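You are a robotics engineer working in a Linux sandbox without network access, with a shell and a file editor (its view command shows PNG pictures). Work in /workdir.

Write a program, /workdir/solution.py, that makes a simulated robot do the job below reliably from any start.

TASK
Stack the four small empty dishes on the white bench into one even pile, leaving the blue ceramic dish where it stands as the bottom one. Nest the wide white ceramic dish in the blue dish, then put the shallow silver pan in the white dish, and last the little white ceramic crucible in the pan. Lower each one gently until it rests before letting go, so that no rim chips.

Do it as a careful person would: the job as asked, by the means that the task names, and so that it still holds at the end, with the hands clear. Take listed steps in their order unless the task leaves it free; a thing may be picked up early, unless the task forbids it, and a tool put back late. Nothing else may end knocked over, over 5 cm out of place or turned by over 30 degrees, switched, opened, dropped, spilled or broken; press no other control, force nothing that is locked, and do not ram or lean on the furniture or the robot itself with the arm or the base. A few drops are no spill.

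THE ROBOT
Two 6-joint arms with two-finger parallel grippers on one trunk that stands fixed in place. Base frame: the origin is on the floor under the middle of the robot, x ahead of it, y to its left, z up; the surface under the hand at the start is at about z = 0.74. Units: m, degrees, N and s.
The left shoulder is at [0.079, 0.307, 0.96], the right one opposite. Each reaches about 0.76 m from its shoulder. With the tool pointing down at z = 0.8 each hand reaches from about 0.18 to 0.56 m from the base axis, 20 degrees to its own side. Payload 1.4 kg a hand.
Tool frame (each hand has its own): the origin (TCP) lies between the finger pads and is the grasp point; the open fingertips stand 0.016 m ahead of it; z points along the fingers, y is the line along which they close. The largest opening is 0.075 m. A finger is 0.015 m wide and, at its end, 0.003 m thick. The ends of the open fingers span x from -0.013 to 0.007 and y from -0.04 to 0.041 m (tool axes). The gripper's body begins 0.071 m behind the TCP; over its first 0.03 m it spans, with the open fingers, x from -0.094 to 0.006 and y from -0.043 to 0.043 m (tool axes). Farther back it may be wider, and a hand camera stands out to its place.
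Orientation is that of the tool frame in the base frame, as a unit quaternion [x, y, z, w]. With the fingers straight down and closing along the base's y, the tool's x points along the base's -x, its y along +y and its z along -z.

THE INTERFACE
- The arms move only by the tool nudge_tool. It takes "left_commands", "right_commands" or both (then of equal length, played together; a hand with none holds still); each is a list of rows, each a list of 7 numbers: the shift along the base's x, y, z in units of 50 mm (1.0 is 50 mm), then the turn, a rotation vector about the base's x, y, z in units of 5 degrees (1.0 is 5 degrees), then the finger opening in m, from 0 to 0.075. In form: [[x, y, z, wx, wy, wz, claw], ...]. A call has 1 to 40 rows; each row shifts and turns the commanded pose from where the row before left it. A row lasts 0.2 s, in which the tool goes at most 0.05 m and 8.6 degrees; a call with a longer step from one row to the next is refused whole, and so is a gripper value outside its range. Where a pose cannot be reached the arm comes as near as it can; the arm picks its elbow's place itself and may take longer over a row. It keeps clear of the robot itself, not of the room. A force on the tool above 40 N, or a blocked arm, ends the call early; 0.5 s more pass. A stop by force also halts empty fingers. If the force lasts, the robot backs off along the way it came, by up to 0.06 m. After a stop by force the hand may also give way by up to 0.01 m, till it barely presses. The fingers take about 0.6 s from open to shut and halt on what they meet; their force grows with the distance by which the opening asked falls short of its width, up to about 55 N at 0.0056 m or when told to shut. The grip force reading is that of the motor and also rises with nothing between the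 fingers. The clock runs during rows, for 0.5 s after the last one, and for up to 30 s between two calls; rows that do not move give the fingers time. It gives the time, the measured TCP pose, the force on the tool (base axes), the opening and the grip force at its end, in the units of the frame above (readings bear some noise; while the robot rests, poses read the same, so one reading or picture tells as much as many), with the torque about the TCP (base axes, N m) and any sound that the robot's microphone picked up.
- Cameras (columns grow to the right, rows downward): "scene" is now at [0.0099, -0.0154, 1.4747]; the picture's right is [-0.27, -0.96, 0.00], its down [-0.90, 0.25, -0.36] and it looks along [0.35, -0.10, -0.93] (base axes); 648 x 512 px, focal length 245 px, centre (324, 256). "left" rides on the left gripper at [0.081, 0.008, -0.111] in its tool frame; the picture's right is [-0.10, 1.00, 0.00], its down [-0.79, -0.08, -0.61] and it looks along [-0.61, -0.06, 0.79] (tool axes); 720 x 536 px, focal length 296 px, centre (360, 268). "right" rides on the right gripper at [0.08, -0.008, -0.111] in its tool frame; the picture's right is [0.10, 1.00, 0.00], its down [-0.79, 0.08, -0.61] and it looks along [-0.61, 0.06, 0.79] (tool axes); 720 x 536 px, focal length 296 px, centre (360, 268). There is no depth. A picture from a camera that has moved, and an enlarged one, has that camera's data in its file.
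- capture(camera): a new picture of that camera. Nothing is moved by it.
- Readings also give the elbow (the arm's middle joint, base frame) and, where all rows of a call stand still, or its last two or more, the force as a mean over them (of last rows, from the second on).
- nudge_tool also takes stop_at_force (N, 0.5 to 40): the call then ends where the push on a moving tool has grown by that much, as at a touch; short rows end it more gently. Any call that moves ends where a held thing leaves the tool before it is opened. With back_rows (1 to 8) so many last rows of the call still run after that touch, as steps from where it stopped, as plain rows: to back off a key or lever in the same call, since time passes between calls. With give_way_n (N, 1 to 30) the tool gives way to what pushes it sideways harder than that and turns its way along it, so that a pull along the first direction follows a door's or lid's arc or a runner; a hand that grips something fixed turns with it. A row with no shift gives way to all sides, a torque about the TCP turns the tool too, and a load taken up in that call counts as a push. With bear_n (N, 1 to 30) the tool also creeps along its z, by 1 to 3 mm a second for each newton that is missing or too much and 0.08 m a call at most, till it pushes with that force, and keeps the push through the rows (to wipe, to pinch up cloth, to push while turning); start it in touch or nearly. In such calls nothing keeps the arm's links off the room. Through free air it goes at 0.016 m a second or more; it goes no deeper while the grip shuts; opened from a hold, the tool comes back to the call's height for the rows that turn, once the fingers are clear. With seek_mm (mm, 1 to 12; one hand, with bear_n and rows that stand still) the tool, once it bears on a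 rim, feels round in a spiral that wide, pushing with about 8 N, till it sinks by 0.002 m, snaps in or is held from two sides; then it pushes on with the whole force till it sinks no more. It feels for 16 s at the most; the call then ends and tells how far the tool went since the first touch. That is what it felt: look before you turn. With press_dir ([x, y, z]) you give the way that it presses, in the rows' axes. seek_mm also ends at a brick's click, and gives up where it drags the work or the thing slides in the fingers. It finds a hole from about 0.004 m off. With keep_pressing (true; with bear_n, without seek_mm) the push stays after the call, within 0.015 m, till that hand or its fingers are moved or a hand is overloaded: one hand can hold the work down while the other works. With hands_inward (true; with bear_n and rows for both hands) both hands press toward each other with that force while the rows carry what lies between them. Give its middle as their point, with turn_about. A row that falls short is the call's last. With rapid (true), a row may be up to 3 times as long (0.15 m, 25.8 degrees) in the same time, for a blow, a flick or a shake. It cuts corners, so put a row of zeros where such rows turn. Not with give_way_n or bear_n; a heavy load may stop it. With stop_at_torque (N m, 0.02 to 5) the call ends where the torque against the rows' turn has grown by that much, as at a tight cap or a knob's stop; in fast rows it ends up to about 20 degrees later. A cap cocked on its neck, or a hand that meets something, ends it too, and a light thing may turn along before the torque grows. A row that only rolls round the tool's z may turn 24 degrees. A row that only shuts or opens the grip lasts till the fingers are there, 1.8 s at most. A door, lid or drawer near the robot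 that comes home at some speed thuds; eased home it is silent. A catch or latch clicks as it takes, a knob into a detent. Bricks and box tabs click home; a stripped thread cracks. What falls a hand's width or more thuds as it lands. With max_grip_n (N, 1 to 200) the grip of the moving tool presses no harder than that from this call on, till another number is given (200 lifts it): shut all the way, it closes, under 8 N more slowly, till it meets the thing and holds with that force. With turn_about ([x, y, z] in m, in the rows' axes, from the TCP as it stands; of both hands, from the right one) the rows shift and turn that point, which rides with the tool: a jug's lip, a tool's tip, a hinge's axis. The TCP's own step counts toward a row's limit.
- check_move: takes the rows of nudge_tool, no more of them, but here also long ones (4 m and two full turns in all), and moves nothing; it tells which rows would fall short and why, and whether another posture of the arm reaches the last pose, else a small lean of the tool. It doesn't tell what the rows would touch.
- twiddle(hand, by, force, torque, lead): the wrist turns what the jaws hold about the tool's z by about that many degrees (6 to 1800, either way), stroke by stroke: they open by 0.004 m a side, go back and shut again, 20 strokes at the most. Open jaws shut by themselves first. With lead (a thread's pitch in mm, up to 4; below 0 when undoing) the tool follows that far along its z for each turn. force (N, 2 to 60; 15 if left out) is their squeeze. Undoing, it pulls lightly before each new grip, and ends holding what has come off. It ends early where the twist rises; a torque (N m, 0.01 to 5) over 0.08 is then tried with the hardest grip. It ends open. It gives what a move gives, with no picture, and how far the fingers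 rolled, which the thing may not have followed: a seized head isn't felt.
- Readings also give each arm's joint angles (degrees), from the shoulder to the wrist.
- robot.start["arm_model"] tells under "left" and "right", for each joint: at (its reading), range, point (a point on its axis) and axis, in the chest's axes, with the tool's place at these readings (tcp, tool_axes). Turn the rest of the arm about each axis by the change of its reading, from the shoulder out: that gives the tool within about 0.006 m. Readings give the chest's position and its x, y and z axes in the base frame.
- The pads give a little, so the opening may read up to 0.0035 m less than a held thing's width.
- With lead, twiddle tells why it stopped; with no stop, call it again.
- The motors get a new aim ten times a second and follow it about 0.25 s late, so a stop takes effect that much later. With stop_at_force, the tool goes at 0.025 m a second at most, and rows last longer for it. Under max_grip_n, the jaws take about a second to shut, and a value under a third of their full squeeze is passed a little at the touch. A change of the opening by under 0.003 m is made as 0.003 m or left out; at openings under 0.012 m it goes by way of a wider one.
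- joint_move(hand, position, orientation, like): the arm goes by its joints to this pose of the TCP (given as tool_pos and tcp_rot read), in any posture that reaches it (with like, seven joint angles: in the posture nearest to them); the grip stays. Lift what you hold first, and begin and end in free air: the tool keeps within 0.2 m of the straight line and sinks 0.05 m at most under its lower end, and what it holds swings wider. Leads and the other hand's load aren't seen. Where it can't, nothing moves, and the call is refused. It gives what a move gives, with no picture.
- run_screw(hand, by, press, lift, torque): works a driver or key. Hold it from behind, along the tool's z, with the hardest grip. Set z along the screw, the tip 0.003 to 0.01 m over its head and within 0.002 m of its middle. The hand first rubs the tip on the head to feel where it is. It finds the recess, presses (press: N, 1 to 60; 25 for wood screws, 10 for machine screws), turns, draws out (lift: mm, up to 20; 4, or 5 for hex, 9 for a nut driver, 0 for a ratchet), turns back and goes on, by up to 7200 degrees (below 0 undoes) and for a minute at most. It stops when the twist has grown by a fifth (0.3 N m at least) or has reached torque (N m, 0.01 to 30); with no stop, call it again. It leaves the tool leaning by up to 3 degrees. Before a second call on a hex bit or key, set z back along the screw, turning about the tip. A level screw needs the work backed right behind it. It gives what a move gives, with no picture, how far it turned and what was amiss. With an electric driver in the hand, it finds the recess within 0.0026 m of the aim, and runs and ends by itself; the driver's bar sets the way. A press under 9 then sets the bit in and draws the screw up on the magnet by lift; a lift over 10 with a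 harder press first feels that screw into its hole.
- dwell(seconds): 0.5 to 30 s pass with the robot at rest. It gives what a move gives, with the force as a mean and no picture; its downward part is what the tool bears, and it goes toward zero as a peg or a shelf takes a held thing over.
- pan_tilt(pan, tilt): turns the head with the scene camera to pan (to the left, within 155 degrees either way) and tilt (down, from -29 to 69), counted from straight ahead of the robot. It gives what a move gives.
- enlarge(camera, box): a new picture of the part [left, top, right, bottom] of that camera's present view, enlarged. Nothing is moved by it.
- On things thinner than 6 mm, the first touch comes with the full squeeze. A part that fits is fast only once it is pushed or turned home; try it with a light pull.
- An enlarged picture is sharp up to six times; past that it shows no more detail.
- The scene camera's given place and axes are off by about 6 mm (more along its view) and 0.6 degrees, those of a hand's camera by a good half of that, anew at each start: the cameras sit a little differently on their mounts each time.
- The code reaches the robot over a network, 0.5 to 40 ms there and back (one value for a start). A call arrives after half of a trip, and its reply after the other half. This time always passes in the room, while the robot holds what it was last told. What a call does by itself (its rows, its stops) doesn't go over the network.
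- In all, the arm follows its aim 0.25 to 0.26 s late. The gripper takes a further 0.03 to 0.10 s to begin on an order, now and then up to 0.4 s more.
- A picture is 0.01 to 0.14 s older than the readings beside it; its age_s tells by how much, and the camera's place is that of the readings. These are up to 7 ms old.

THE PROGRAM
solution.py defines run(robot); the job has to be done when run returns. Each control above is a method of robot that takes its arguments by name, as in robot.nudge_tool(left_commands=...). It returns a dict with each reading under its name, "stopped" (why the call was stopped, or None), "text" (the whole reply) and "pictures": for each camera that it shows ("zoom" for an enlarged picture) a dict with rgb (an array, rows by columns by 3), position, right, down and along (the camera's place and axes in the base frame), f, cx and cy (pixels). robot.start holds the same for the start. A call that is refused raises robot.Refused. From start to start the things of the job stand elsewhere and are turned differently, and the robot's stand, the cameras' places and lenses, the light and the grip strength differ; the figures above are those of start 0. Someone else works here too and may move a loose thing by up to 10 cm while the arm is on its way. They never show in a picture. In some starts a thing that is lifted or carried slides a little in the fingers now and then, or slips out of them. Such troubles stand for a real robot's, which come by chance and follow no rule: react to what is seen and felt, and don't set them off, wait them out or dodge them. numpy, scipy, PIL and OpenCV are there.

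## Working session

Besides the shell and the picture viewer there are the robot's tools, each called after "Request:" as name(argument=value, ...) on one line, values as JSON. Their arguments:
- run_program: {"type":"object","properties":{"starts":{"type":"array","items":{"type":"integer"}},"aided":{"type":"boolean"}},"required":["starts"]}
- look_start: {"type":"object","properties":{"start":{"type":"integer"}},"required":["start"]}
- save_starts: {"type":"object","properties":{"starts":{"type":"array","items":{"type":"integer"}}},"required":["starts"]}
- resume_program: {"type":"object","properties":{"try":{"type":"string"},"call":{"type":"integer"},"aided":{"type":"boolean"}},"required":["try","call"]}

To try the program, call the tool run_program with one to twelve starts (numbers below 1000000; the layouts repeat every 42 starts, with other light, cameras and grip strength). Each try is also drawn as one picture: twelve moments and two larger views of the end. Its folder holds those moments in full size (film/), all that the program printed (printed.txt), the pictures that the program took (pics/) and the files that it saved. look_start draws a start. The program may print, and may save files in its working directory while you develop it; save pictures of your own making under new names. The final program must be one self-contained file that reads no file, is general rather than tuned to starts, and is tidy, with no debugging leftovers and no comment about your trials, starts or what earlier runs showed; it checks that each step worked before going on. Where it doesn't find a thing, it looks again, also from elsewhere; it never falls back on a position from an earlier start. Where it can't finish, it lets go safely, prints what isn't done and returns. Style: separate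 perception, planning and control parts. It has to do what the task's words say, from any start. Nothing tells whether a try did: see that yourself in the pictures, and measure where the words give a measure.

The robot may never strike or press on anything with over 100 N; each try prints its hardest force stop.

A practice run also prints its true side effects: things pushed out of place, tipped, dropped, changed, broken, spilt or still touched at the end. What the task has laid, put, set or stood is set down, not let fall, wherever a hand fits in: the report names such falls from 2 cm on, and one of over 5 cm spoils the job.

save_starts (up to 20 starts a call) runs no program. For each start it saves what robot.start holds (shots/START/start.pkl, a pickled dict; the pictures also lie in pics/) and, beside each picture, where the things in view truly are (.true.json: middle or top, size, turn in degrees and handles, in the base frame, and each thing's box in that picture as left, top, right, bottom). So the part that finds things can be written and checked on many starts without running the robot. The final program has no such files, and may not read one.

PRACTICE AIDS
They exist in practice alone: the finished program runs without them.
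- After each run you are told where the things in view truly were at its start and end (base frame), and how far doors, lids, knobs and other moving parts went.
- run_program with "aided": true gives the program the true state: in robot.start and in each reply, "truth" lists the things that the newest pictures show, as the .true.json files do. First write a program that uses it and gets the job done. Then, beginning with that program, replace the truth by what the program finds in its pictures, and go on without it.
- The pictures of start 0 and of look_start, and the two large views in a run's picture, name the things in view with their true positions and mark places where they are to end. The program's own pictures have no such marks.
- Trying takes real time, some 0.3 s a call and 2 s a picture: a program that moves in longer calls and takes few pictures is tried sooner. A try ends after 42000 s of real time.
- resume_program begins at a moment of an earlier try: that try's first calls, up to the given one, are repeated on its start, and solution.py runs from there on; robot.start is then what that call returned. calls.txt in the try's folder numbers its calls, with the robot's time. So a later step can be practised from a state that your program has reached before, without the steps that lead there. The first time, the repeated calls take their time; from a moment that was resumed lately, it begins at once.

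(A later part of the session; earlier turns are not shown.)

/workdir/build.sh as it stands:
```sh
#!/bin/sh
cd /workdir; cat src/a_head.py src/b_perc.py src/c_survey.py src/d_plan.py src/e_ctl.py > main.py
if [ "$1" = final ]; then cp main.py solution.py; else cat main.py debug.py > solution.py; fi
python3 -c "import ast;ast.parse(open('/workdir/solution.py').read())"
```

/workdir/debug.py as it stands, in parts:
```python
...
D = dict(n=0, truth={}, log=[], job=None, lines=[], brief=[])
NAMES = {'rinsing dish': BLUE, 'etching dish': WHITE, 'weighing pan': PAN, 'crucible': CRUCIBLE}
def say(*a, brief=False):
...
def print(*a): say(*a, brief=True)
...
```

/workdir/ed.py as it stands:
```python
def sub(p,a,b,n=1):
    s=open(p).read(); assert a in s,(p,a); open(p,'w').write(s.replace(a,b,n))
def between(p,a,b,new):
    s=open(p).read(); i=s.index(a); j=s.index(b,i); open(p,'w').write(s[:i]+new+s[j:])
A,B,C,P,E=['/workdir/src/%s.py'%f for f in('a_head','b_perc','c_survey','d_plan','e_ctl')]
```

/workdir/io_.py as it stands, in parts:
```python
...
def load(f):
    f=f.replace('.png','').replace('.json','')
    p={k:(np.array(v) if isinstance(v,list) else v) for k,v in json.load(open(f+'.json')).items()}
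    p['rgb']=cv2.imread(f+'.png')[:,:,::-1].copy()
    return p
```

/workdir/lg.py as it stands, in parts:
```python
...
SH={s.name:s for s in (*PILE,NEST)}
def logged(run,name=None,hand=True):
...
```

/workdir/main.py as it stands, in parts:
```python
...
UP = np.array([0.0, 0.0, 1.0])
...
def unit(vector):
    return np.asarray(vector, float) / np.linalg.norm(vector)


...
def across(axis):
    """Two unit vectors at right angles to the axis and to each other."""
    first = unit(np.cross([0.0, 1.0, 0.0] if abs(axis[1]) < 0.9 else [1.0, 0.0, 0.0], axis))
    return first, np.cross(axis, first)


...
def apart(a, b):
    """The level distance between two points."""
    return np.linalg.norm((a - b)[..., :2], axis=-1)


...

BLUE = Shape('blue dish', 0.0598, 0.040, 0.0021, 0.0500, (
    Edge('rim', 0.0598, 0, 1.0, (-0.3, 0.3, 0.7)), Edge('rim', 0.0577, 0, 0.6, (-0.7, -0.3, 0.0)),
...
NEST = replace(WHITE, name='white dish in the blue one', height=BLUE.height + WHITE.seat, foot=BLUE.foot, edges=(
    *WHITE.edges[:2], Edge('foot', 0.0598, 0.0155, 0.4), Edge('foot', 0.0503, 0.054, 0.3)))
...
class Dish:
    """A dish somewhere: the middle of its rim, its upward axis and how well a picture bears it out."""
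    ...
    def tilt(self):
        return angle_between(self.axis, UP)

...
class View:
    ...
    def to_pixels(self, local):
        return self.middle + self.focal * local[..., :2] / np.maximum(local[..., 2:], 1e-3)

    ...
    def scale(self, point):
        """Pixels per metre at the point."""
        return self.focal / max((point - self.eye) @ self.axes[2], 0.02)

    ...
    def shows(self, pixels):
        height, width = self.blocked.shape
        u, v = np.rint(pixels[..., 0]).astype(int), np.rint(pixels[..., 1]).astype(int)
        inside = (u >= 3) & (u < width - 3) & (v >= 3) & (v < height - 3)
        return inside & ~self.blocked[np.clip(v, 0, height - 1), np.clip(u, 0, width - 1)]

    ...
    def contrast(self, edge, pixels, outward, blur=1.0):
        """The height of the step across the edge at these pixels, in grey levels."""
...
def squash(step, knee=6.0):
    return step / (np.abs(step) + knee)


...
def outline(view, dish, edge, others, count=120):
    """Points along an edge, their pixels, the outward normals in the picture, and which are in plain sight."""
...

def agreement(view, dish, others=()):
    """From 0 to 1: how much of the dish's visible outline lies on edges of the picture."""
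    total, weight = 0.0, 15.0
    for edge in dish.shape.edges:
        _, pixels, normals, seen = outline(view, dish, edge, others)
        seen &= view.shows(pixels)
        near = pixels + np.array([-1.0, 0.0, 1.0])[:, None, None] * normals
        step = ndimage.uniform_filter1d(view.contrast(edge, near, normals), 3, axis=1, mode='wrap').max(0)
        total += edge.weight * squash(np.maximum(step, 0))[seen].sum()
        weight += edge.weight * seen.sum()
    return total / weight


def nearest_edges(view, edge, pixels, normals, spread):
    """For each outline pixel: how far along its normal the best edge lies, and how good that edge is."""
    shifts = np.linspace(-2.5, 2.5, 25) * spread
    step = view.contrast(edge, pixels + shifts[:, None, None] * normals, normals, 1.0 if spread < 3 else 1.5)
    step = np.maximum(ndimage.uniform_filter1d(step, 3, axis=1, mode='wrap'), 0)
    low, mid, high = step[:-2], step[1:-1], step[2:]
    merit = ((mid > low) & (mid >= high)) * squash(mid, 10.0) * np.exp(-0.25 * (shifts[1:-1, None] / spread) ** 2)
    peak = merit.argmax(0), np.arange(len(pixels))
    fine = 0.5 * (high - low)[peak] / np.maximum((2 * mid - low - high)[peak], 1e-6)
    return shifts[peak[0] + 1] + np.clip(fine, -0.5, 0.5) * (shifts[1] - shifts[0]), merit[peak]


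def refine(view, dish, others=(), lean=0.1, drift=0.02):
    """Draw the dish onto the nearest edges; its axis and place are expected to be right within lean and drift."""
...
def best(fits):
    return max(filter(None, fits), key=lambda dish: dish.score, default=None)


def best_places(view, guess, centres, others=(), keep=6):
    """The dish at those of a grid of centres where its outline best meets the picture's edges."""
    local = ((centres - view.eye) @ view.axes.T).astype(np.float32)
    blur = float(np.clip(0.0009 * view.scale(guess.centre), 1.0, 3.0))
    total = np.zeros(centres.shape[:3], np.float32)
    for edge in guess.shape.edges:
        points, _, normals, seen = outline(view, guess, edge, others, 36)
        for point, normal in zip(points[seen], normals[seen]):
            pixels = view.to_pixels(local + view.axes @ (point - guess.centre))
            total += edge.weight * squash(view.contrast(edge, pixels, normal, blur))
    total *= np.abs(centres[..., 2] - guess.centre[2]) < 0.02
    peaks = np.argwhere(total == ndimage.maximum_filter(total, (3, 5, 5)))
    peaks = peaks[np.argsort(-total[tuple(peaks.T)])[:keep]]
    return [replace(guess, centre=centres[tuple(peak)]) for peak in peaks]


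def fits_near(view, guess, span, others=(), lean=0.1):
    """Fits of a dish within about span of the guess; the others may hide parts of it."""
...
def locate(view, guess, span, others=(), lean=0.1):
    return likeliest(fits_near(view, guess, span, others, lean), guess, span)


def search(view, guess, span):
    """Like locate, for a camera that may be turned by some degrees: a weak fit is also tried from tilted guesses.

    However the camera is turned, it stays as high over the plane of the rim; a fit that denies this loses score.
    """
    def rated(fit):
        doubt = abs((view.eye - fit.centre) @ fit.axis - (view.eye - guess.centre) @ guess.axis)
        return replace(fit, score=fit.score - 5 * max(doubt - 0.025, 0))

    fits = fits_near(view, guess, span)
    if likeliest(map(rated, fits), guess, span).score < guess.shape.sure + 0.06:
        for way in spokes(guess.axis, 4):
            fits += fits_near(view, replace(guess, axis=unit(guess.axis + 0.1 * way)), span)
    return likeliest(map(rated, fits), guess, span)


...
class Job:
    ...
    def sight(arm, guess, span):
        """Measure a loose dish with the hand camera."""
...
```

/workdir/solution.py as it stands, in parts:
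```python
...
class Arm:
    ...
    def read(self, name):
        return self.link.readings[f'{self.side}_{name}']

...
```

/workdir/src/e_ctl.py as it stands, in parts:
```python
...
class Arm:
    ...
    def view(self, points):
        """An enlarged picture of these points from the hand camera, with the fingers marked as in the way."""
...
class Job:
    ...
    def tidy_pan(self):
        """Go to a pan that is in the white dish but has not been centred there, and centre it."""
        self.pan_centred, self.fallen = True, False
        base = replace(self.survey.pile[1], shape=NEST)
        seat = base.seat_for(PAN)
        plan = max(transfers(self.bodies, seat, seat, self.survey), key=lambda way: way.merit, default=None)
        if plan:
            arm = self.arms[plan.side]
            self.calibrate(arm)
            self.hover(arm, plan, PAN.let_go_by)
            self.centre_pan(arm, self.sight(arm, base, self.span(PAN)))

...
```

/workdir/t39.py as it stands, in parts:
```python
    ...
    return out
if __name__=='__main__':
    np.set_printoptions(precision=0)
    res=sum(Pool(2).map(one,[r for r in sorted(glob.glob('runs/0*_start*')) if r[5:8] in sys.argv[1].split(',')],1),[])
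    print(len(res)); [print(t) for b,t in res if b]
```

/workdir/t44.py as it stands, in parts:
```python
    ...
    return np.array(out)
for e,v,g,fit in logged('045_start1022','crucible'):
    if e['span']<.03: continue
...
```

```bash
cd /workdir && cat > t45.py <<'EOF'
import lg,main,sys,os
from lg import *
from multiprocessing import Pool
def direction(normals,k=4):
    return np.rint(np.arctan2(normals[:,1],normals[:,0])/np.pi*k).astype(int)%k
def bp(view, guess, centres, others=(), keep=6):
    local = ((centres - view.eye) @ view.axes.T).astype(np.float32)
    blur = float(np.clip(0.0009 * view.scale(guess.centre), 1.0, 3.0))
    votes, weights = np.zeros((4, *centres.shape[:3]), np.float32), np.full(4, 2.0)
    for edge in guess.shape.edges:
        points, _, normals, seen = outline(view, guess, edge, others, 36)
        for point, normal, way in zip(points[seen], normals[seen], direction(normals)[seen]):
            pixels = view.to_pixels(local + view.axes @ (point - guess.centre))
            votes[way] += edge.weight * squash(view.contrast(edge, pixels, normal, blur)); weights[way] += edge.weight
    out={}
    means=votes/weights[:,None,None,None]
    for name,total in (('old',votes.sum(0)),('even',means.sum(0)),('min',means.sum(0)+2*means.min(0))):
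        total = total*(np.abs(centres[..., 2] - guess.centre[2]) < 0.02)
        peaks = np.argwhere(total == ndimage.maximum_filter(total, (3, 5, 5)))
        peaks = peaks[np.argsort(-total[tuple(peaks.T)])[:60]]
        out[name]=(centres[tuple(peaks.T)],total[tuple(peaks.T)])
    return out
def dirs(view,dish):
    total,weight=np.zeros(4),np.zeros(4)
    for edge in dish.shape.edges:
        _, pixels, normals, seen = outline(view, dish, edge, ())
        seen &= view.shows(pixels)
        near = pixels + np.array([-1.0, 0.0, 1.0])[:, None, None] * normals
        step = ndimage.uniform_filter1d(view.contrast(edge, near, normals), 3, axis=1, mode='wrap').max(0)
        w=direction(normals)[seen]
        total+=np.bincount(w,edge.weight*squash(np.maximum(step,0))[seen],4); weight+=edge.weight*np.bincount(w,minlength=4)
    return total,weight
TN={'white dish':'etching dish','blue dish':'rinsing dish','pan':'weighing pan','crucible':'crucible',NEST.name:'etching dish'}
def one(run):
    out=[]
    try: L=[x for x in logged(run) if x[0]['span']>.034 and x[0]['lean']==.1]
    except Exception as ex: return []
    for e,v,g,fit in {(x[0]['n'],x[0]['name']):x for x in L}.values():
        T=e['truth'].get(TN[e['name']])
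        if not T or g.tilt()>.01: continue
        t=np.array(T['centre']); t[2]=g.centre[2]
        if apart(t,g.centre)>.04 or T['tilt']>5: continue
        ref=best([locate(v,Dish(g.shape,t,UP),.018),refine(v,fit) if apart(fit.centre,t)<.03 else None])
        span=.036; sight = unit(g.centre - v.eye); first, second = across(sight)
        grid = np.arange(-span, span + 1e-6, 0.0015); depths = np.linspace(-span, span, 2 * int(span / 0.005) + 3)
        centres = g.centre + depths[:, None, None, None] * sight + grid[:, None, None] * first + grid[:, None] * second
        P=bp(v,g,centres); r={}
        for k,(c,s) in P.items():
            d=c-ref.centre; s_=unit(ref.centre-v.eye); lat=np.linalg.norm(d-np.outer(d@s_,s_),axis=1)
            hit=np.nonzero((lat<.005)&(np.abs(d@s_)<.025))[0]; far=np.nonzero(lat>.012)[0]
            r[k]=(hit[0] if len(hit) else 99, s[hit[0]]/s[far[0]] if len(hit) and len(far) else (9 if len(hit) else 0))
        false=[refine(v,replace(g,centre=c)) for c in P['old'][0][:12] if np.linalg.norm(np.cross(c-ref.centre,unit(ref.centre-v.eye)))>.012][:3]
        false=[f for f in false if np.linalg.norm(np.cross(f.centre-ref.centre,unit(ref.centre-v.eye)))>.008]
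        out.append(dict(run=run,n=e['n'],name=e['name'],score=ref.score,rank=r,dirs=dirs(v,ref),false=[(f.score,dirs(v,f)) for f in false]))
    return out
if __name__=='__main__':
    runs=[r[5:] for r in sorted(glob.glob('runs/0*_start*')) if r[5:8] in('034','035','036','037','038','039','040','041','042','045','025')]
    res=sum(Pool(2).map(one,runs,1),[]); pickle.dump(res,open('v/t45.pkl','wb')); print(len(res))
EOF
export OMP_NUM_THREADS=1 OPENBLAS_NUM_THREADS=1; time python3 t45.py; cat > t46.py <<'EOF'
import pickle,numpy as np
np.set_printoptions(precision=2,suppress=True,linewidth=200)
R=[r for r in pickle.load(open('v/t45.pkl','rb')) if r['score']>.5]
for nm in sorted({r['name'] for r in R}):
    S=[r for r in R if r['name']==nm]; print(nm,len(S))
    for k in ('old','even','min'):
        print('  ',k,'rank>=6:',sum(r['rank'][k][0]>=6 for r in S),'rank>=1:',sum(r['rank'][k][0]>=1 for r in S),'ratio pct',np.percentile([r['rank'][k][1] for r in S],[0,2,5,10,25,50]))
    wk=lambda d:((d[0]+3*d[0].sum()/d[1].sum())/(d[1]+3)).min(); ev=lambda d:(d[0]/(d[1]+3.75)).mean()
    print('   true score',np.percentile([r['score'] for r in S],[0,2,10,50]),'weakest',np.percentile([wk(r['dirs']) for r in S],[0,2,10,50]),'even',np.percentile([ev(r['dirs']) for r in S],[0,2,10,50]))
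    F=sorted([f for r in S for f in r['false']],key=lambda f:-f[0])[:12]
    print('   false',[(round(float(f[0]),2),round(float(wk(f[1])),2),round(float(ev(f[1])),2)) for f in F])
EOF
python3 t46.py
```

```text
417
blue dish 60
   old rank>=6: 0 rank>=1: 0 ratio pct [1.74 2.22 2.32 2.45 2.84 2.99]
   even rank>=6: 0 rank>=1: 0 ratio pct [1.67 2.15 2.32 2.44 2.77 2.94]
   min rank>=6: 0 rank>=1: 0 ratio pct [1.94 2.03 2.1  2.18 2.91 3.19]
   true score [0.6  0.6  0.62 0.67] weakest [0.51 0.54 0.59 0.68] even [0.5  0.59 0.61 0.67]
   false [(0.4, 0.24, 0.38), (0.4, 0.25, 0.41), (0.36, 0.33, 0.35), (0.36, 0.36, 0.31), (0.36, 0.37, 0.35), (0.36, 0.3, 0.34), (0.35, 0.33, 0.33), (0.34, 0.28, 0.33), (0.33, 0.28, 0.34), (0.33, 0.19, 0.3), (0.33, 0.25, 0.31), (0.32, 0.15, 0.3)]
crucible 89
   old rank>=6: 9 rank>=1: 15 ratio pct [0.85 0.89 0.9  0.94 1.23 1.47]
   even rank>=6: 3 rank>=1: 12 ratio pct [0.87 0.93 0.93 0.97 1.25 1.49]
   min rank>=6: 0 rank>=1: 6 ratio pct [0.94 0.99 1.02 1.07 1.25 1.54]
   true score [0.52 0.52 0.55 0.62] weakest [0.46 0.47 0.49 0.59] even [0.51 0.52 0.55 0.63]
   false [(0.65, 0.17, 0.45), (0.62, 0.23, 0.4), (0.6, 0.14, 0.39), (0.57, 0.19, 0.37), (0.54, 0.29, 0.49), (0.53, 0.18, 0.36), (0.52, 0.3, 0.45), (0.52, 0.38, 0.44), (0.52, 0.28, 0.39), (0.51, 0.2, 0.4), (0.51, 0.31, 0.44), (0.51, 0.22, 0.41)]
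pan 72
   old rank>=6: 0 rank>=1: 1 ratio pct [1.5  1.57 1.65 1.73 1.9  2.  ]
   even rank>=6: 0 rank>=1: 1 ratio pct [1.44 1.52 1.62 1.71 1.85 1.97]
   min rank>=6: 0 rank>=1: 1 ratio pct [1.21 1.37 1.43 1.58 1.74 1.84]
   true score [0.59 0.6  0.62 0.65] weakest [0.48 0.5  0.53 0.57] even [0.58 0.59 0.61 0.64]
   false [(0.38, 0.3, 0.36), (0.35, 0.31, 0.36), (0.35, 0.3, 0.34), (0.34, 0.32, 0.34), (0.34, 0.29, 0.34), (0.34, 0.27, 0.34), (0.33, 0.31, 0.33), (0.33, 0.3, 0.32), (0.32, 0.29, 0.32), (0.32, 0.28, 0.31), (0.32, 0.28, 0.31), (0.32, 0.28, 0.31)]
white dish 76
   old rank>=6: 0 rank>=1: 0 ratio pct [1.93 2.15 2.5  2.75 3.21 3.62]
   even rank>=6: 0 rank>=1: 0 ratio pct [1.85 2.14 2.47 2.68 3.19 3.52]
   min rank>=6: 0 rank>=1: 0 ratio pct [1.97 2.23 2.55 2.87 3.35 3.72]
   true score [0.52 0.53 0.54 0.59] weakest [0.47 0.49 0.54 0.58] even [0.51 0.52 0.54 0.58]
   false [(0.35, 0.3, 0.34), (0.35, 0.19, 0.33), (0.34, 0.21, 0.32), (0.29, 0.2, 0.27), (0.29, 0.29, 0.29), (0.29, 0.18, 0.3), (0.28, 0.23, 0.28), (0.27, 0.15, 0.26), (0.26, 0.12, 0.25), (0.26, 0.22, 0.26), (0.26, 0.14, 0.25), (0.24, 0.18, 0.24)]
white dish in the blue one 113
   old rank>=6: 0 rank>=1: 3 ratio pct [0.64 1.39 1.83 1.95 2.52 2.98]
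   even rank>=6: 0 rank>=1: 3 ratio pct [0.72 1.17 1.61 1.91 2.39 2.98]
   min rank>=6: 0 rank>=1: 3 ratio pct [0.71 1.48 1.86 2.09 2.76 3.22]
   true score [0.52 0.53 0.56 0.62] weakest [0.3  0.46 0.56 0.65] even [0.42 0.44 0.54 0.61]
   false [(0.49, 0.44, 0.51), (0.46, 0.37, 0.48), (0.45, 0.36, 0.46), (0.43, 0.3, 0.45), (0.42, 0.31, 0.45), (0.41, 0.39, 0.42), (0.41, 0.31, 0.4), (0.4, 0.37, 0.4), (0.4, 0.29, 0.42), (0.4, 0.38, 0.39), (0.4, 0.33, 0.39), (0.39, 0.18, 0.37)]
real	3m11.713s
user	5m58.124s
sys	0m7.962s
```

```bash
cd /workdir && cp main.py main_old.py && PYTHONPATH=/workdir python3 - <<'EOF'
from ed import *
between(B,'def agreement(','def nearest_edges(','''def facing_ways(normals):
    """Sorts the normals of an outline into four ways: level, upright and the two slants."""
    return np.rint(np.arctan2(normals[:, 1], normals[:, 0]) / np.pi * 4).astype(int) % 4


def support(view, dish, others=()):
    """For each of the four ways: how much of the outline lies on edges of the picture, and how much is in sight."""
    met, shown = np.zeros(4), np.zeros(4)
    for edge in dish.shape.edges:
        _, pixels, normals, seen = outline(view, dish, edge, others)
        seen &= view.shows(pixels)
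        near = pixels + np.array([-1.0, 0.0, 1.0])[:, None, None] * normals
        step = ndimage.uniform_filter1d(view.contrast(edge, near, normals), 3, axis=1, mode='wrap').max(0)
        met += edge.weight * np.bincount(facing_ways(normals), seen * squash(np.maximum(step, 0)), 4)
        shown += edge.weight * np.bincount(facing_ways(normals), seen, 4)
    return met, shown


def agreement(view, dish, others=()):
    """From 0 to 1: how much of the dish's visible outline lies on edges of the picture."""
    met, shown = support(view, dish, others)
    return met.sum() / (shown.sum() + 15)


''')
between(B,'def best_places(','    peaks = np.argwhere(total == ndimage.maximum_filter(total, (3, 5, 5)))','''def best_places(view, guess, centres, others=(), keep=6):
    """The dish at those of a grid of centres where its outline best meets the picture's edges, in all four ways."""
    local = ((centres - view.eye) @ view.axes.T).astype(np.float32)
    blur = float(np.clip(0.0009 * view.scale(guess.centre), 1.0, 3.0))
    votes, weights = np.zeros((4, *centres.shape[:3]), np.float32), np.full(4, 2.0)
    for edge in guess.shape.edges:
        points, _, normals, seen = outline(view, guess, edge, others, 36)
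        for point, normal, way in zip(points[seen], normals[seen], facing_ways(normals[seen])):
            pixels = view.to_pixels(local + view.axes @ (point - guess.centre))
            votes[way] += edge.weight * squash(view.contrast(edge, pixels, normal, blur))
            weights[way] += edge.weight
    votes /= weights[:, None, None, None]
    total = (votes.sum(0) + 2 * votes.min(0)) * (np.abs(centres[..., 2] - guess.centre[2]) < 0.02)
''')
between(B,'    However the camera is turned','    fits = fits_near(view, guess, span)\n','''    However the camera is turned, it stays as high over the plane of the rim; a fit that denies this loses score.
    So does one that is borne out in one way only, since a straight edge can pass for a rim seen from the side.
    """
    def rated(fit):
        doubt = abs((view.eye - fit.centre) @ fit.axis - (view.eye - guess.centre) @ guess.axis)
        met, shown = support(view, fit)
        weakest = ((met + 3 * fit.score) / (shown + 3)).min()
        return replace(fit, score=min(fit.score, weakest + 0.1) - 5 * max(doubt - 0.025, 0))

''')
EOF
./build.sh; cat > t47.py <<'EOF'
import lg,main,main_old,sys,random
from lg import *
from multiprocessing import Pool
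np.set_printoptions(precision=0,suppress=True,linewidth=200)
SO={s.name:s for s in (*main_old.PILE,main_old.NEST)}
def one(run):
    out=[]; rnd=random.Random(run)
    try: L=list(logged(run))
    except Exception as ex: return []
    for e,v,g,fit in L:
        wide=e['span']>.034 and e['lean']==.1
        if not wide and rnd.random()>.3: continue
        O=[Dish(SH[n],c,a) for n,c,a in e['others']]; go=main_old.Dish(SO[e['name']],*e['guess'])
        if wide: old,new=main_old.search(v,go,e['span']),search(v,g,e['span'])
        else: old,new=main_old.locate(v,go,e['span'],O,e['lean']),locate(v,g,e['span'],O,e['lean'])
        bad=(np.linalg.norm(old.centre-new.centre)>.003 or new.score<old.score-.03) and max(old.score,new.score)>g.shape.sure-(0 if wide else .05)
        out.append((bad,new.score-old.score,f"{run} {e['n']} {e['name'][:12]} {e['span']} old {old.score:.2f} {(old.centre-g.centre)*1e3} new {new.score:.2f} {(new.centre-g.centre)*1e3}"))
    return out
if __name__=='__main__':
    runs=[r[5:] for r in sorted(glob.glob('runs/0*_start*')) if r[5:8] in sys.argv[1].split(',')]
    res=sum(Pool(2).map(one,runs,1),[]); print(len(res),'mean dscore %.4f'%np.mean([r[1] for r in res])); [print(t) for b,_,t in res if b]
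EOF
export OMP_NUM_THREADS=1 OPENBLAS_NUM_THREADS=1; time python3 t47.py 034,040,041,042,045
```

```text
Still running in the background as job /tmp/bash_jobs.1000/2a00b3090dc7 (pid 13663).
```

```bash
cat /tmp/bash_jobs.1000/2a00b3090dc7/stdout; ps aux | grep t47 | head -4
```

```text
agent    13894  0.0  0.0   4320  2700 ?        S    07:49   0:00 grep t47
```

```bash
cd /workdir && kill -- -$(cat /tmp/bash_jobs.1000/2a00b3090dc7/pid); sleep 1; PYTHONPATH=/workdir python3 - <<'EOF'
from ed import *
sub('t47.py','''    try: L=list(logged(run))
    except Exception as ex: return []
    for e,v,g,fit in L:
''','''    try: next(logged(run))
    except Exception as ex: return []
    for e,v,g,fit in logged(run):
''')
sub('t47.py','rnd.random()>.3','rnd.random()>.2')
sub('t47.py','''    return out
if __name__''','''    print(*[t for b,_,t in out if b],sep='\\n',end='\\n' if any(o[0] for o in out) else '',flush=True)
    return out
if __name__''')
sub('t47.py','; [print(t) for b,_,t in res if b]','')
EOF
export OMP_NUM_THREADS=1 OPENBLAS_NUM_THREADS=1; time timeout 570 python3 t47.py 040,041,045
```

```text
040_start65 56 pan 0.036 old 0.65 [ -5. -13.   8.] new 0.59 [ -5. -13.   8.]
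040_start71 163 crucible 0.015 old 0.70 [ 2. -0. -0.] new 0.71 [-1. -0.  1.]
041_start86 25 blue dish 0.035 old 0.61 [  4. -16.   1.] new 0.60 [  3. -15.   4.]
041_start87 67 white dish i 0.035 old 0.56 [ -1. -19.   1.] new 0.52 [ -1. -19.   1.]
045_start1013 134 white dish i 0.036 old 0.49 [ 24.  -3. -14.] new 0.54 [ 1. -6.  2.]
045_start1022 66 white dish i 0.036 old 0.52 [-10. -10.   1.] new 0.49 [-10.  -9.   3.]
045_start1022 112 crucible 0.036 old 0.48 [49.  3. 15.] new 0.57 [-13.  -7.  -7.]
045_start1022 120 crucible 0.036 old 0.46 [39.  2. 17.] new 0.56 [-12.  -8.  -7.]
045_start1022 128 crucible 0.05 old 0.48 [44. -4. 16.] new 0.57 [-12. -10.  -6.]
045_start1022 138 crucible 0.05 old 0.52 [66.  1.  8.] new 0.58 [-13.  -7.  -7.]
045_start1022 147 crucible 0.05 old 0.52 [46. -3. 15.] new 0.60 [-12.  -9.  -6.]
045_start1022 156 crucible 0.05 old 0.50 [46. -1. 15.] new 0.59 [-12. -10.  -6.]
045_start1022 166 crucible 0.05 old 0.48 [31.  1. 18.] new 0.57 [-13.  -7.  -7.]
528 mean dscore 0.0010
real	3m57.345s
user	6m52.896s
sys	0m5.403s
```

```bash
cd /workdir && head -30 t25.py; export OMP_NUM_THREADS=1 OPENBLAS_NUM_THREADS=1; ./build.sh
```

```text
# surveys on saved pictures against the logged truth
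from t9 import *
import pickle,os
from multiprocessing import Pool
N={'rinsing dish':BLUE,'etching dish':WHITE,'weighing pan':PAN,'crucible':CRUCIBLE}
def one(run):
    L=pickle.load(open(f'runs/{run}/log.pkl','rb')); out=[]
    ns=[e['n']+4 for e in L if e['kind']=='call' and e['name']=='pan_tilt']
    for k,(n,w,cs) in enumerate(views(run)):
        T=next((e['truth'] for e in L if e['kind']=='locate' and e['n']==ns[k]),None)
        if not T or not T['crucible']: continue
        T={N[a]:np.array(b['centre']) for a,b in T.items()}; true=1
        while true<4 and apart(T[PILE[true]],T[BLUE])<.012: true+=1
        try: S=Survey(w,cs)
        except Trouble as e: out.append(f'{run} {n} {e}'); continue
        bad=len(S.pile)!=true or len(S.dishes())!=4 or any(apart(d.centre,T[d.shape])>.03 for d in S.dishes())
        out.append((bad,f"{run} {n} pile {len(S.pile)}/{true} "+' '.join(f'{d.shape.name[:3]} {d.score:.2f} e{apart(d.centre,T[d.shape])*1000:.0f} t{np.degrees(d.tilt()):.0f}' for d in S.dishes()),[(d.shape.name,d.score) for d in S.pile[1:]]))
    return out
if __name__=='__main__':
    runs=[r for r in sorted(os.listdir('runs')) if r[:3] in sys.argv[1].split(',')]
    res=sum(Pool(2).map(one,runs,1),[])
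    for r in res:
        if isinstance(r,str) or r[0]: print(r if isinstance(r,str) else r[1])
    print(len(res),'surveys')
    for s in PILE[1:]: print(s.name,np.sort([v for r in res if not isinstance(r,str) for a,v in r[2] if a==s.name])[:8])
```

Request:
run_program(starts=[1022,98,140,182,95,96,97,99], aided=true)

```text
start 1022: the program ran to its end; ended at 266 s after 175 calls; force stops 0; side effects: none; picture: runs/046_start1022/film.png
truly, at the start (base frame, m): etching dish middle [0.461, 0.237, 0.755], turned 17.0 degrees; rinsing dish middle [0.552, 0.035, 0.76], turned 164.0 degrees; weighing pan middle [0.54, -0.151, 0.748], turned 45.0 degrees; crucible middle [0.484, 0.414, 0.76], turned -90.0 degrees; lower grip lever middle [0.642, -0.181, 0.872], turned to 0.0 degrees (shut 0.0, open 55.0); belt tension lever middle [0.742, 0.305, 0.944], turned to -0.0 degrees (shut 0.0, open 40.0)
truly, at the end (base frame, m): etching dish middle [0.553, 0.035, 0.781], turned -8.0 degrees; rinsing dish middle [0.553, 0.035, 0.76], turned 165.0 degrees; weighing pan middle [0.554, 0.036, 0.777], turned 58.0 degrees; crucible middle [0.556, 0.034, 0.794], turned -90.0 degrees; crosshead down button middle [0.562, -0.693, 0.998], slid to -0.0 (shut 0.0, open 0.004); crosshead up button middle [0.562, -0.693, 1.04], slid to -0.0 (shut 0.0, open 0.004); tensile test button middle [0.562, -0.693, 0.945], slid to -0.0 (shut 0.0, open 0.004)
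truly, parts that move: lower grip lever turns from 0 (shut) to 55 (open) degrees: 0 at the start, 0 to 0 on the way, 0 at the end; belt tension lever turns from 0 (shut) to 40 (open) degrees: -0 at the start, -0 to -0 on the way, -0 at the end; crosshead down button slides from 0 (shut) to 4 (open) mm: -0 at the start, -0 to -0 on the way, -0 at the end; tensile test button slides from 0 (shut) to 4 (open) mm: -0 at the start, -0 to -0 on the way, -0 at the end; belt sander power switch turns from 0 (shut) to 24 (open) degrees: -0 at the start, -0 to -0 on the way, -0 at the end; sanding disc turns from 0 (shut) to 360 (open) degrees: 0 at the start, 0 to 0 on the way, 0 at the end; lower left grip jaw slides from 0 (shut) to 3 (open) mm: 0 at the start, 0 to 0 on the way, 0 at the end; lower right grip jaw slides from 0 (shut) to 3 (open) mm: 0 at the start, 0 to 0 on the way, 0 at the end
175 The four dishes are in one even pile.
175 END off [ 0  0 16] [1 1 4] [ 3 -1 34]

start 98: the program ran to its end; ended at 283 s after 186 calls; force stops 0; side effects: none; picture: runs/046_start98/film.png
truly, at the start (base frame, m): etching dish middle [0.461, 0.237, 0.755], turned 17.0 degrees; rinsing dish middle [0.552, 0.035, 0.76], turned 164.0 degrees; weighing pan middle [0.54, -0.151, 0.748], turned 45.0 degrees; crucible middle [0.484, 0.414, 0.76], turned -90.0 degrees; lower grip lever middle [0.642, -0.181, 0.872], turned to 0.0 degrees (shut 0.0, open 55.0); upper left grip jaw middle [0.688, -0.264, 0.995], slid to 0.0 (shut 0.0, open 0.003); belt tension lever middle [0.742, 0.305, 0.944], turned to -0.0 degrees (shut 0.0, open 40.0); upper right grip jaw middle [0.688, -0.295, 0.995], slid to 0.0 (shut 0.0, open 0.003); lower left grip jaw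 middle [0.688, -0.264, 0.859], slid to 0.0 (shut 0.0, open 0.003); upper grip lever middle [0.642, -0.378, 0.922], turned to 0.0 degrees (shut 0.0, open 55.0); lower right grip jaw middle [0.688, -0.295, 0.859], slid to 0.0 (shut 0.0, open 0.003)
truly, at the end (base frame, m): etching dish middle [0.552, 0.037, 0.781], turned -8.0 degrees; rinsing dish middle [0.552, 0.037, 0.76], turned 165.0 degrees; weighing pan middle [0.553, 0.036, 0.777], turned 64.0 degrees; crucible middle [0.554, 0.033, 0.794], turned -102.0 degrees; crosshead down button middle [0.562, -0.693, 0.998], slid to -0.0 (shut 0.0, open 0.004); crosshead up button middle [0.562, -0.693, 1.04], slid to -0.0 (shut 0.0, open 0.004); tensile test button middle [0.562, -0.693, 0.945], slid to -0.0 (shut 0.0, open 0.004)
truly, parts that move: lower grip lever turns from 0 (shut) to 55 (open) degrees: 0 at the start, 0 to 0 on the way, 0 at the end; upper left grip jaw slides from 0 (shut) to 3 (open) mm: 0 at the start, 0 to 0 on the way, 0 at the end; belt tension lever turns from 0 (shut) to 40 (open) degrees: -0 at the start, -0 to -0 on the way, -0 at the end; upper right grip jaw slides from 0 (shut) to 3 (open) mm: 0 at the start, 0 to 0 on the way, 0 at the end; lower left grip jaw slides from 0 (shut) to 3 (open) mm: 0 at the start, 0 to 0 on the way, 0 at the end; upper grip lever turns from 0 (shut) to 55 (open) degrees: 0 at the start, 0 to 0 on the way, 0 at the end; lower right grip jaw slides from 0 (shut) to 3 (open) mm: 0 at the start, 0 to 0 on the way, 0 at the end; crosshead down button slides from 0 (shut) to 4 (open) mm: -0 at the start, -0 to -0 on the way, -0 at the end
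186 The four dishes are in one even pile.
186 END off [ 0  0 16] [ 1 -1  4] [ 2 -4 34]

start 140: the program ran to its end; ended at 272 s after 191 calls; force stops 0; side effects: none; picture: runs/046_start140/film.png
truly, at the start (base frame, m): etching dish middle [0.461, 0.237, 0.755], turned 17.0 degrees; rinsing dish middle [0.552, 0.035, 0.76], turned 164.0 degrees; weighing pan middle [0.54, -0.151, 0.748], turned 45.0 degrees; crucible middle [0.484, 0.414, 0.76], turned -90.0 degrees; lower grip lever middle [0.642, -0.181, 0.872], turned to 0.0 degrees (shut 0.0, open 55.0)
truly, at the end (base frame, m): etching dish middle [0.552, 0.037, 0.781], turned -8.0 degrees; rinsing dish middle [0.552, 0.037, 0.76], turned 165.0 degrees; weighing pan middle [0.553, 0.038, 0.777], turned 69.0 degrees; crucible middle [0.555, 0.036, 0.794], turned -91.0 degrees; crosshead down button middle [0.562, -0.693, 0.998], slid to -0.0 (shut 0.0, open 0.004); crosshead up button middle [0.562, -0.693, 1.04], slid to -0.0 (shut 0.0, open 0.004); tensile test button middle [0.562, -0.693, 0.945], slid to -0.0 (shut 0.0, open 0.004)
truly, parts that move: lower grip lever turns from 0 (shut) to 55 (open) degrees: 0 at the start, 0 to 0 on the way, 0 at the end; tensile test button slides from 0 (shut) to 4 (open) mm: -0 at the start, -0 to -0 on the way, -0 at the end; crosshead down button slides from 0 (shut) to 4 (open) mm: -0 at the start, -0 to -0 on the way, -0 at the end; crosshead up button slides from 0 (shut) to 4 (open) mm: -0 at the start, -0 to -0 on the way, -0 at the end; belt tension lever turns from 0 (shut) to 40 (open) degrees: -0 at the start, -0 to -0 on the way, -0 at the end; belt sander power switch turns from 0 (shut) to 24 (open) degrees: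 -0 at the start, -0 to -0 on the way, -0 at the end; sanding disc turns from 0 (shut) to 360 (open) degrees: 0 at the start, 0 to 0 on the way, 0 at the end; lower left grip jaw slides from 0 (shut) to 3 (open) mm: 0 at the start, 0 to 0 on the way, 0 at the end
191 The four dishes are in one even pile.
191 END off [ 0  0 16] [1 1 4] [ 3 -1 34]

start 182: the program ran to its end; ended at 230 s after 147 calls; force stops 0; side effects: none; picture: runs/046_start182/film.png
truly, at the start (base frame, m): etching dish middle [0.461, 0.237, 0.755], turned 17.0 degrees; rinsing dish middle [0.552, 0.035, 0.76], turned 164.0 degrees; weighing pan middle [0.54, -0.151, 0.748], turned 45.0 degrees; crucible middle [0.484, 0.414, 0.76], turned -90.0 degrees; lower grip lever middle [0.642, -0.181, 0.872], turned to 0.0 degrees (shut 0.0, open 55.0); belt tension lever middle [0.742, 0.305, 0.944], turned to -0.0 degrees (shut 0.0, open 40.0)
truly, at the end (base frame, m): etching dish middle [0.551, 0.035, 0.781], turned -9.0 degrees; rinsing dish middle [0.551, 0.035, 0.76], turned 165.0 degrees; weighing pan middle [0.552, 0.037, 0.777], turned 64.0 degrees; crucible middle [0.553, 0.035, 0.794], turned -90.0 degrees; crosshead down button middle [0.562, -0.693, 0.998], slid to -0.0 (shut 0.0, open 0.004); crosshead up button middle [0.562, -0.693, 1.04], slid to -0.0 (shut 0.0, open 0.004); tensile test button middle [0.562, -0.693, 0.945], slid to -0.0 (shut 0.0, open 0.004)
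truly, parts that move: lower grip lever turns from 0 (shut) to 55 (open) degrees: 0 at the start, 0 to 0 on the way, 0 at the end; belt tension lever turns from 0 (shut) to 40 (open) degrees: -0 at the start, -0 to -0 on the way, -0 at the end; crosshead down button slides from 0 (shut) to 4 (open) mm: -0 at the start, -0 to -0 on the way, -0 at the end; tensile test button slides from 0 (shut) to 4 (open) mm: -0 at the start, -0 to -0 on the way, -0 at the end; crosshead up button slides from 0 (shut) to 4 (open) mm: -0 at the start, -0 to -0 on the way, -0 at the end; belt sander power switch turns from 0 (shut) to 24 (open) degrees: -0 at the start, -0 to -0 on the way, -0 at the end; sanding disc turns from 0 (shut) to 360 (open) degrees: 0 at the start, 0 to 0 on the way, 0 at the end; lower left grip jaw slides from 0 (shut) to 3 (open) mm: 0 at the start, 0 to 0 on the way, 0 at the end
147 The four dishes are in one even pile.
147 END off [ 0  0 16] [1 2 4] [ 2  0 34]

start 95: the program ran to its end; ended at 260 s after 175 calls; force stops 0; side effects: none; picture: runs/046_start95/film.png
truly, at the start (base frame, m): etching dish middle [0.554, 0.094, 0.755], turned -36.0 degrees; rinsing dish middle [0.485, -0.122, 0.76], turned 14.0 degrees; weighing pan middle [0.558, -0.305, 0.748], turned -87.0 degrees; crucible middle [0.535, 0.296, 0.76], turned 131.0 degrees; lower grip lever middle [0.642, -0.231, 0.872], turned to 0.0 degrees (shut 0.0, open 55.0); upper left grip jaw middle [0.688, -0.314, 0.995], slid to 0.0 (shut 0.0, open 0.003); upper right grip jaw middle [0.688, -0.345, 0.995], slid to 0.0 (shut 0.0, open 0.003); upper grip lever middle [0.642, -0.428, 0.922], turned to 0.0 degrees (shut 0.0, open 55.0); sanding disc middle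 [0.685, 0.445, 0.965], turned to 0.0 degrees (shut 0.0, open 360.0); crosshead middle [0.692, -0.335, 1.219], slid to -0.0 (shut 0.0, open 0.28)
truly, at the end (base frame, m): etching dish middle [0.484, -0.122, 0.78], turned -85.0 degrees; rinsing dish middle [0.484, -0.122, 0.76], turned 14.0 degrees; weighing pan middle [0.488, -0.122, 0.776], turned -62.0 degrees; crucible middle [0.485, -0.121, 0.793], turned 71.0 degrees; upper grip lever middle [0.642, -0.428, 0.922], turned to 0.0 degrees (shut 0.0, open 55.0)
truly, parts that move: lower grip lever turns from 0 (shut) to 55 (open) degrees: 0 at the start, 0 to 0 on the way, 0 at the end; upper left grip jaw slides from 0 (shut) to 3 (open) mm: 0 at the start, 0 to 0 on the way, 0 at the end; upper right grip jaw slides from 0 (shut) to 3 (open) mm: 0 at the start, 0 to 0 on the way, 0 at the end; upper grip lever turns from 0 (shut) to 55 (open) degrees: 0 at the start, 0 to 0 on the way, 0 at the end; sanding disc turns from 0 (shut) to 360 (open) degrees: 0 at the start, 0 to 0 on the way, 0 at the end; crosshead slides from 0 (shut) to 280 (open) mm: -0 at the start, -0 to -0 on the way, -0 at the end; belt sander power switch turns from 0 (shut) to 24 (open) degrees: -0 at the start, -0 to -0 on the way, -0 at the end; belt tension lever turns from 0 (shut) to 40 (open) degrees: -0 at the start, -0 to -0 on the way, -0 at the end
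 65 Looking again: the pan is not where it was.
175 The four dishes are in one even pile.
175 END off [ 0  0 15] [4 0 3] [ 1  1 33]

start 96: the program ran to its end; ended at 275 s after 183 calls; force stops 0; side effects: none; picture: runs/046_start96/film.png
truly, at the start (base frame, m): etching dish middle [0.533, -0.018, 0.755], turned -25.0 degrees; rinsing dish middle [0.435, -0.263, 0.76], turned -75.0 degrees; weighing pan middle [0.433, -0.461, 0.748], turned -57.0 degrees; crucible middle [0.494, 0.22, 0.76], turned -39.0 degrees; upper grip lever middle [0.642, -0.378, 0.922], turned to 0.0 degrees (shut 0.0, open 55.0); lower grip lever middle [0.642, -0.181, 0.872], turned to 0.0 degrees (shut 0.0, open 55.0); upper left grip jaw middle [0.688, -0.264, 0.995], slid to 0.0 (shut 0.0, open 0.003); upper right grip jaw middle [0.688, -0.295, 0.995], slid to 0.0 (shut 0.0, open 0.003); sanding disc middle [0.685, 0.495, 0.965], turned to 0.0 degrees (shut 0.0, open 360.0); lower left grip jaw middle [0.688, -0.264, 0.859], slid to 0.0 (shut 0.0, open 0.003); lower right grip jaw middle [0.688, -0.295, 0.859], slid to 0.0 (shut 0.0, open 0.003); crosshead middle [0.692, -0.285, 1.219], slid to -0.0 (shut 0.0, open 0.28); belt tension lever middle [0.742, 0.305, 0.944], turned to -0.0 degrees (shut 0.0, open 40.0)
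truly, at the end (base frame, m): etching dish middle [0.435, -0.264, 0.779], turned -52.0 degrees; rinsing dish middle [0.435, -0.264, 0.76], turned -75.0 degrees; weighing pan middle [0.44, -0.263, 0.775], turned -37.0 degrees; crucible middle [0.438, -0.264, 0.792], turned -51.0 degrees; crosshead down button middle [0.562, -0.693, 0.998], slid to -0.0 (shut 0.0, open 0.004); crosshead up button middle [0.562, -0.693, 1.04], slid to -0.0 (shut 0.0, open 0.004); tensile test button middle [0.562, -0.693, 0.945], slid to -0.0 (shut 0.0, open 0.004)
truly, parts that move: upper grip lever turns from 0 (shut) to 55 (open) degrees: 0 at the start, 0 to 0 on the way, 0 at the end; lower grip lever turns from 0 (shut) to 55 (open) degrees: 0 at the start, 0 to 0 on the way, 0 at the end; upper left grip jaw slides from 0 (shut) to 3 (open) mm: 0 at the start, 0 to 0 on the way, 0 at the end; upper right grip jaw slides from 0 (shut) to 3 (open) mm: 0 at the start, 0 to 0 on the way, 0 at the end; sanding disc turns from 0 (shut) to 360 (open) degrees: 0 at the start, 0 to 0 on the way, 0 at the end; lower left grip jaw slides from 0 (shut) to 3 (open) mm: 0 at the start, 0 to 0 on the way, 0 at the end; lower right grip jaw slides from 0 (shut) to 3 (open) mm: 0 at the start, 0 to 0 on the way, 0 at the end; crosshead slides from 0 (shut) to 280 (open) mm: -0 at the start, -0 to -0 on the way, -0 at the end
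103 PLAN crucible left 0.99 [-18.   0.] [  0. -12.] RELAY [428.  -8. 780.]
183 The four dishes are in one even pile.
183 END off [ 0  0 14] [5 1 2] [ 3  0 32]

start 97: the program ran to its end; ended at 388 s after 223 calls; force stops 0; side effects: none; picture: runs/046_start97/film.png
truly, at the start (base frame, m): etching dish middle [0.548, -0.074, 0.755], turned -170.0 degrees; rinsing dish middle [0.56, -0.272, 0.76], turned -121.0 degrees; weighing pan middle [0.541, -0.504, 0.748], turned 79.0 degrees; crucible middle [0.575, 0.116, 0.76], turned 166.0 degrees; lower grip lever middle [0.642, -0.231, 0.872], turned to 0.0 degrees (shut 0.0, open 55.0); upper grip lever middle [0.642, -0.428, 0.922], turned to 0.0 degrees (shut 0.0, open 55.0); upper left grip jaw middle [0.688, -0.314, 0.995], slid to 0.0 (shut 0.0, open 0.003); upper right grip jaw middle [0.688, -0.345, 0.995], slid to 0.0 (shut 0.0, open 0.003); lower left grip jaw middle [0.688, -0.314, 0.859], slid to 0.0 (shut 0.0, open 0.003); lower right grip jaw middle [0.688, -0.345, 0.859], slid to 0.0 (shut 0.0, open 0.003)
truly, at the end (base frame, m): etching dish middle [0.56, -0.272, 0.78], turned 157.0 degrees; rinsing dish middle [0.56, -0.272, 0.76], turned -122.0 degrees; weighing pan middle [0.563, -0.272, 0.776], turned 81.0 degrees; crucible middle [0.561, -0.272, 0.793], turned 162.0 degrees; upper grip lever middle [0.642, -0.428, 0.922], turned to 0.0 degrees (shut 0.0, open 55.0)
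truly, parts that move: lower grip lever turns from 0 (shut) to 55 (open) degrees: 0 at the start, 0 to 0 on the way, 0 at the end; upper grip lever turns from 0 (shut) to 55 (open) degrees: 0 at the start, 0 to 0 on the way, 0 at the end; upper left grip jaw slides from 0 (shut) to 3 (open) mm: 0 at the start, 0 to 0 on the way, 0 at the end; upper right grip jaw slides from 0 (shut) to 3 (open) mm: 0 at the start, 0 to 0 on the way, 0 at the end; lower left grip jaw slides from 0 (shut) to 3 (open) mm: 0 at the start, 0 to 0 on the way, 0 at the end; lower right grip jaw slides from 0 (shut) to 3 (open) mm: 0 at the start, 0 to 0 on the way, 0 at the end; test speed dial turns from 0 (shut) to 240 (open) degrees: 120 at the start, 120 to 120 on the way, 120 at the end; tensile test button slides from 0 (shut) to 4 (open) mm: -0 at the start, -0 to -0 on the way, -0 at the end
 24 Looking again: the right arm stopped: stopped in row 7 (right hand): the held thing left the tool; the commanded pose is now the measured one.
 45 Looking again: the right arm stopped: stopped in row 7 (right hand): the held thing left the tool; the commanded pose is now the measured one.
 97 Looking again: the pan is not where it was.
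146 PLAN crucible left 0.90 [-28.   0.] [0. 0.] RELAY [452.  -8. 780.]
223 The four dishes are in one even pile.
223 END off [ 0  0 15] [3 0 3] [ 1  0 33]

start 99: the program ran to its end; ended at 224 s after 153 calls; force stops 0; side effects: none; picture: runs/046_start99/film.png
truly, at the start (base frame, m): etching dish middle [0.507, -0.066, 0.755], turned 65.0 degrees; rinsing dish middle [0.557, -0.248, 0.76], turned 159.0 degrees; weighing pan middle [0.49, -0.443, 0.748], turned -156.0 degrees; crucible middle [0.478, 0.104, 0.76], turned -77.0 degrees; sanding disc middle [0.685, 0.445, 0.965], turned to 0.0 degrees (shut 0.0, open 360.0); lower grip lever middle [0.642, -0.231, 0.872], turned to 0.0 degrees (shut 0.0, open 55.0); upper grip lever middle [0.642, -0.428, 0.922], turned to 0.0 degrees (shut 0.0, open 55.0); upper left grip jaw middle [0.688, -0.314, 0.995], slid to 0.0 (shut 0.0, open 0.003); upper right grip jaw middle [0.688, -0.345, 0.995], slid to 0.0 (shut 0.0, open 0.003); lower left grip jaw middle [0.688, -0.314, 0.859], slid to 0.0 (shut 0.0, open 0.003); lower right grip jaw middle [0.688, -0.345, 0.859], slid to 0.0 (shut 0.0, open 0.003); belt tension lever middle [0.742, 0.255, 0.944], turned to -0.0 degrees (shut 0.0, open 40.0)
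truly, at the end (base frame, m): etching dish middle [0.557, -0.248, 0.782], turned 64.0 degrees; rinsing dish middle [0.557, -0.248, 0.76], turned 159.0 degrees; weighing pan middle [0.56, -0.25, 0.778], turned -147.0 degrees; crucible middle [0.558, -0.248, 0.794], turned -77.0 degrees; upper grip lever middle [0.642, -0.428, 0.922], turned to 0.0 degrees (shut 0.0, open 55.0)
truly, parts that move: sanding disc turns from 0 (shut) to 360 (open) degrees: 0 at the start, 0 to 0 on the way, 0 at the end; lower grip lever turns from 0 (shut) to 55 (open) degrees: 0 at the start, 0 to 0 on the way, 0 at the end; upper grip lever turns from 0 (shut) to 55 (open) degrees: 0 at the start, 0 to 0 on the way, 0 at the end; upper left grip jaw slides from 0 (shut) to 3 (open) mm: 0 at the start, 0 to 0 on the way, 0 at the end; upper right grip jaw slides from 0 (shut) to 3 (open) mm: 0 at the start, 0 to 0 on the way, 0 at the end; lower left grip jaw slides from 0 (shut) to 3 (open) mm: 0 at the start, 0 to 0 on the way, 0 at the end; lower right grip jaw slides from 0 (shut) to 3 (open) mm: 0 at the start, 0 to 0 on the way, 0 at the end; belt tension lever turns from 0 (shut) to 40 (open) degrees: -0 at the start, -0 to -0 on the way, -0 at the end
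153 The four dishes are in one even pile.
153 END off [ 0  0 17] [ 3 -2  5] [ 1  0 34]
```

```bash
cd /workdir && ./build.sh final && cp solution.py good_v4.py && rm -rf src_v4 && cp -r src src_v4 && cat > lint.py <<'EOF'
import ast,re,collections
s=open('solution.py').read()
print('lines',s.count('\n'),'longest',max(map(len,s.split('\n'))))
t=ast.parse(s)
names=collections.Counter(re.findall(r'[A-Za-z_]\w*',s))
defs=[n.name for n in ast.walk(t) if isinstance(n,(ast.FunctionDef,ast.ClassDef))]
defs+=[x.id for n in ast.walk(t) if isinstance(n,ast.Assign) for tg in n.targets for x in ast.walk(tg) if isinstance(x,ast.Name)]
print('used once:',sorted({d for d in defs if names[d]<2}))
for f in ast.walk(t):
    if isinstance(f,ast.FunctionDef):
        loads={x.id for x in ast.walk(f) if isinstance(x,ast.Name) and isinstance(x.ctx,ast.Load)}
        st={x.id for x in ast.walk(f) if isinstance(x,ast.Name) and isinstance(x.ctx,ast.Store)}|{a.arg for a in f.args.args}
        un=st-loads-{'_','self'}
        if un: print('unused in',f.name,un)
print('leftovers:',re.findall(r'truth|\bopen\(|pickle|debug|imwrite|trial',s))
EOF
python3 lint.py; export OMP_NUM_THREADS=1 OPENBLAS_NUM_THREADS=1; timeout 500 python3 t25.py 040,041,046
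```

```text
lines 1567 longest 120
used once: []
leftovers: []
118 surveys
white dish [0.5  0.54 0.54 0.55 0.55 0.55 0.56 0.56]
pan [0.49 0.5  0.51 0.51 0.51 0.52 0.52 0.52]
crucible [0.61 0.63 0.65 0.66 0.66 0.67 0.67 0.67]
```

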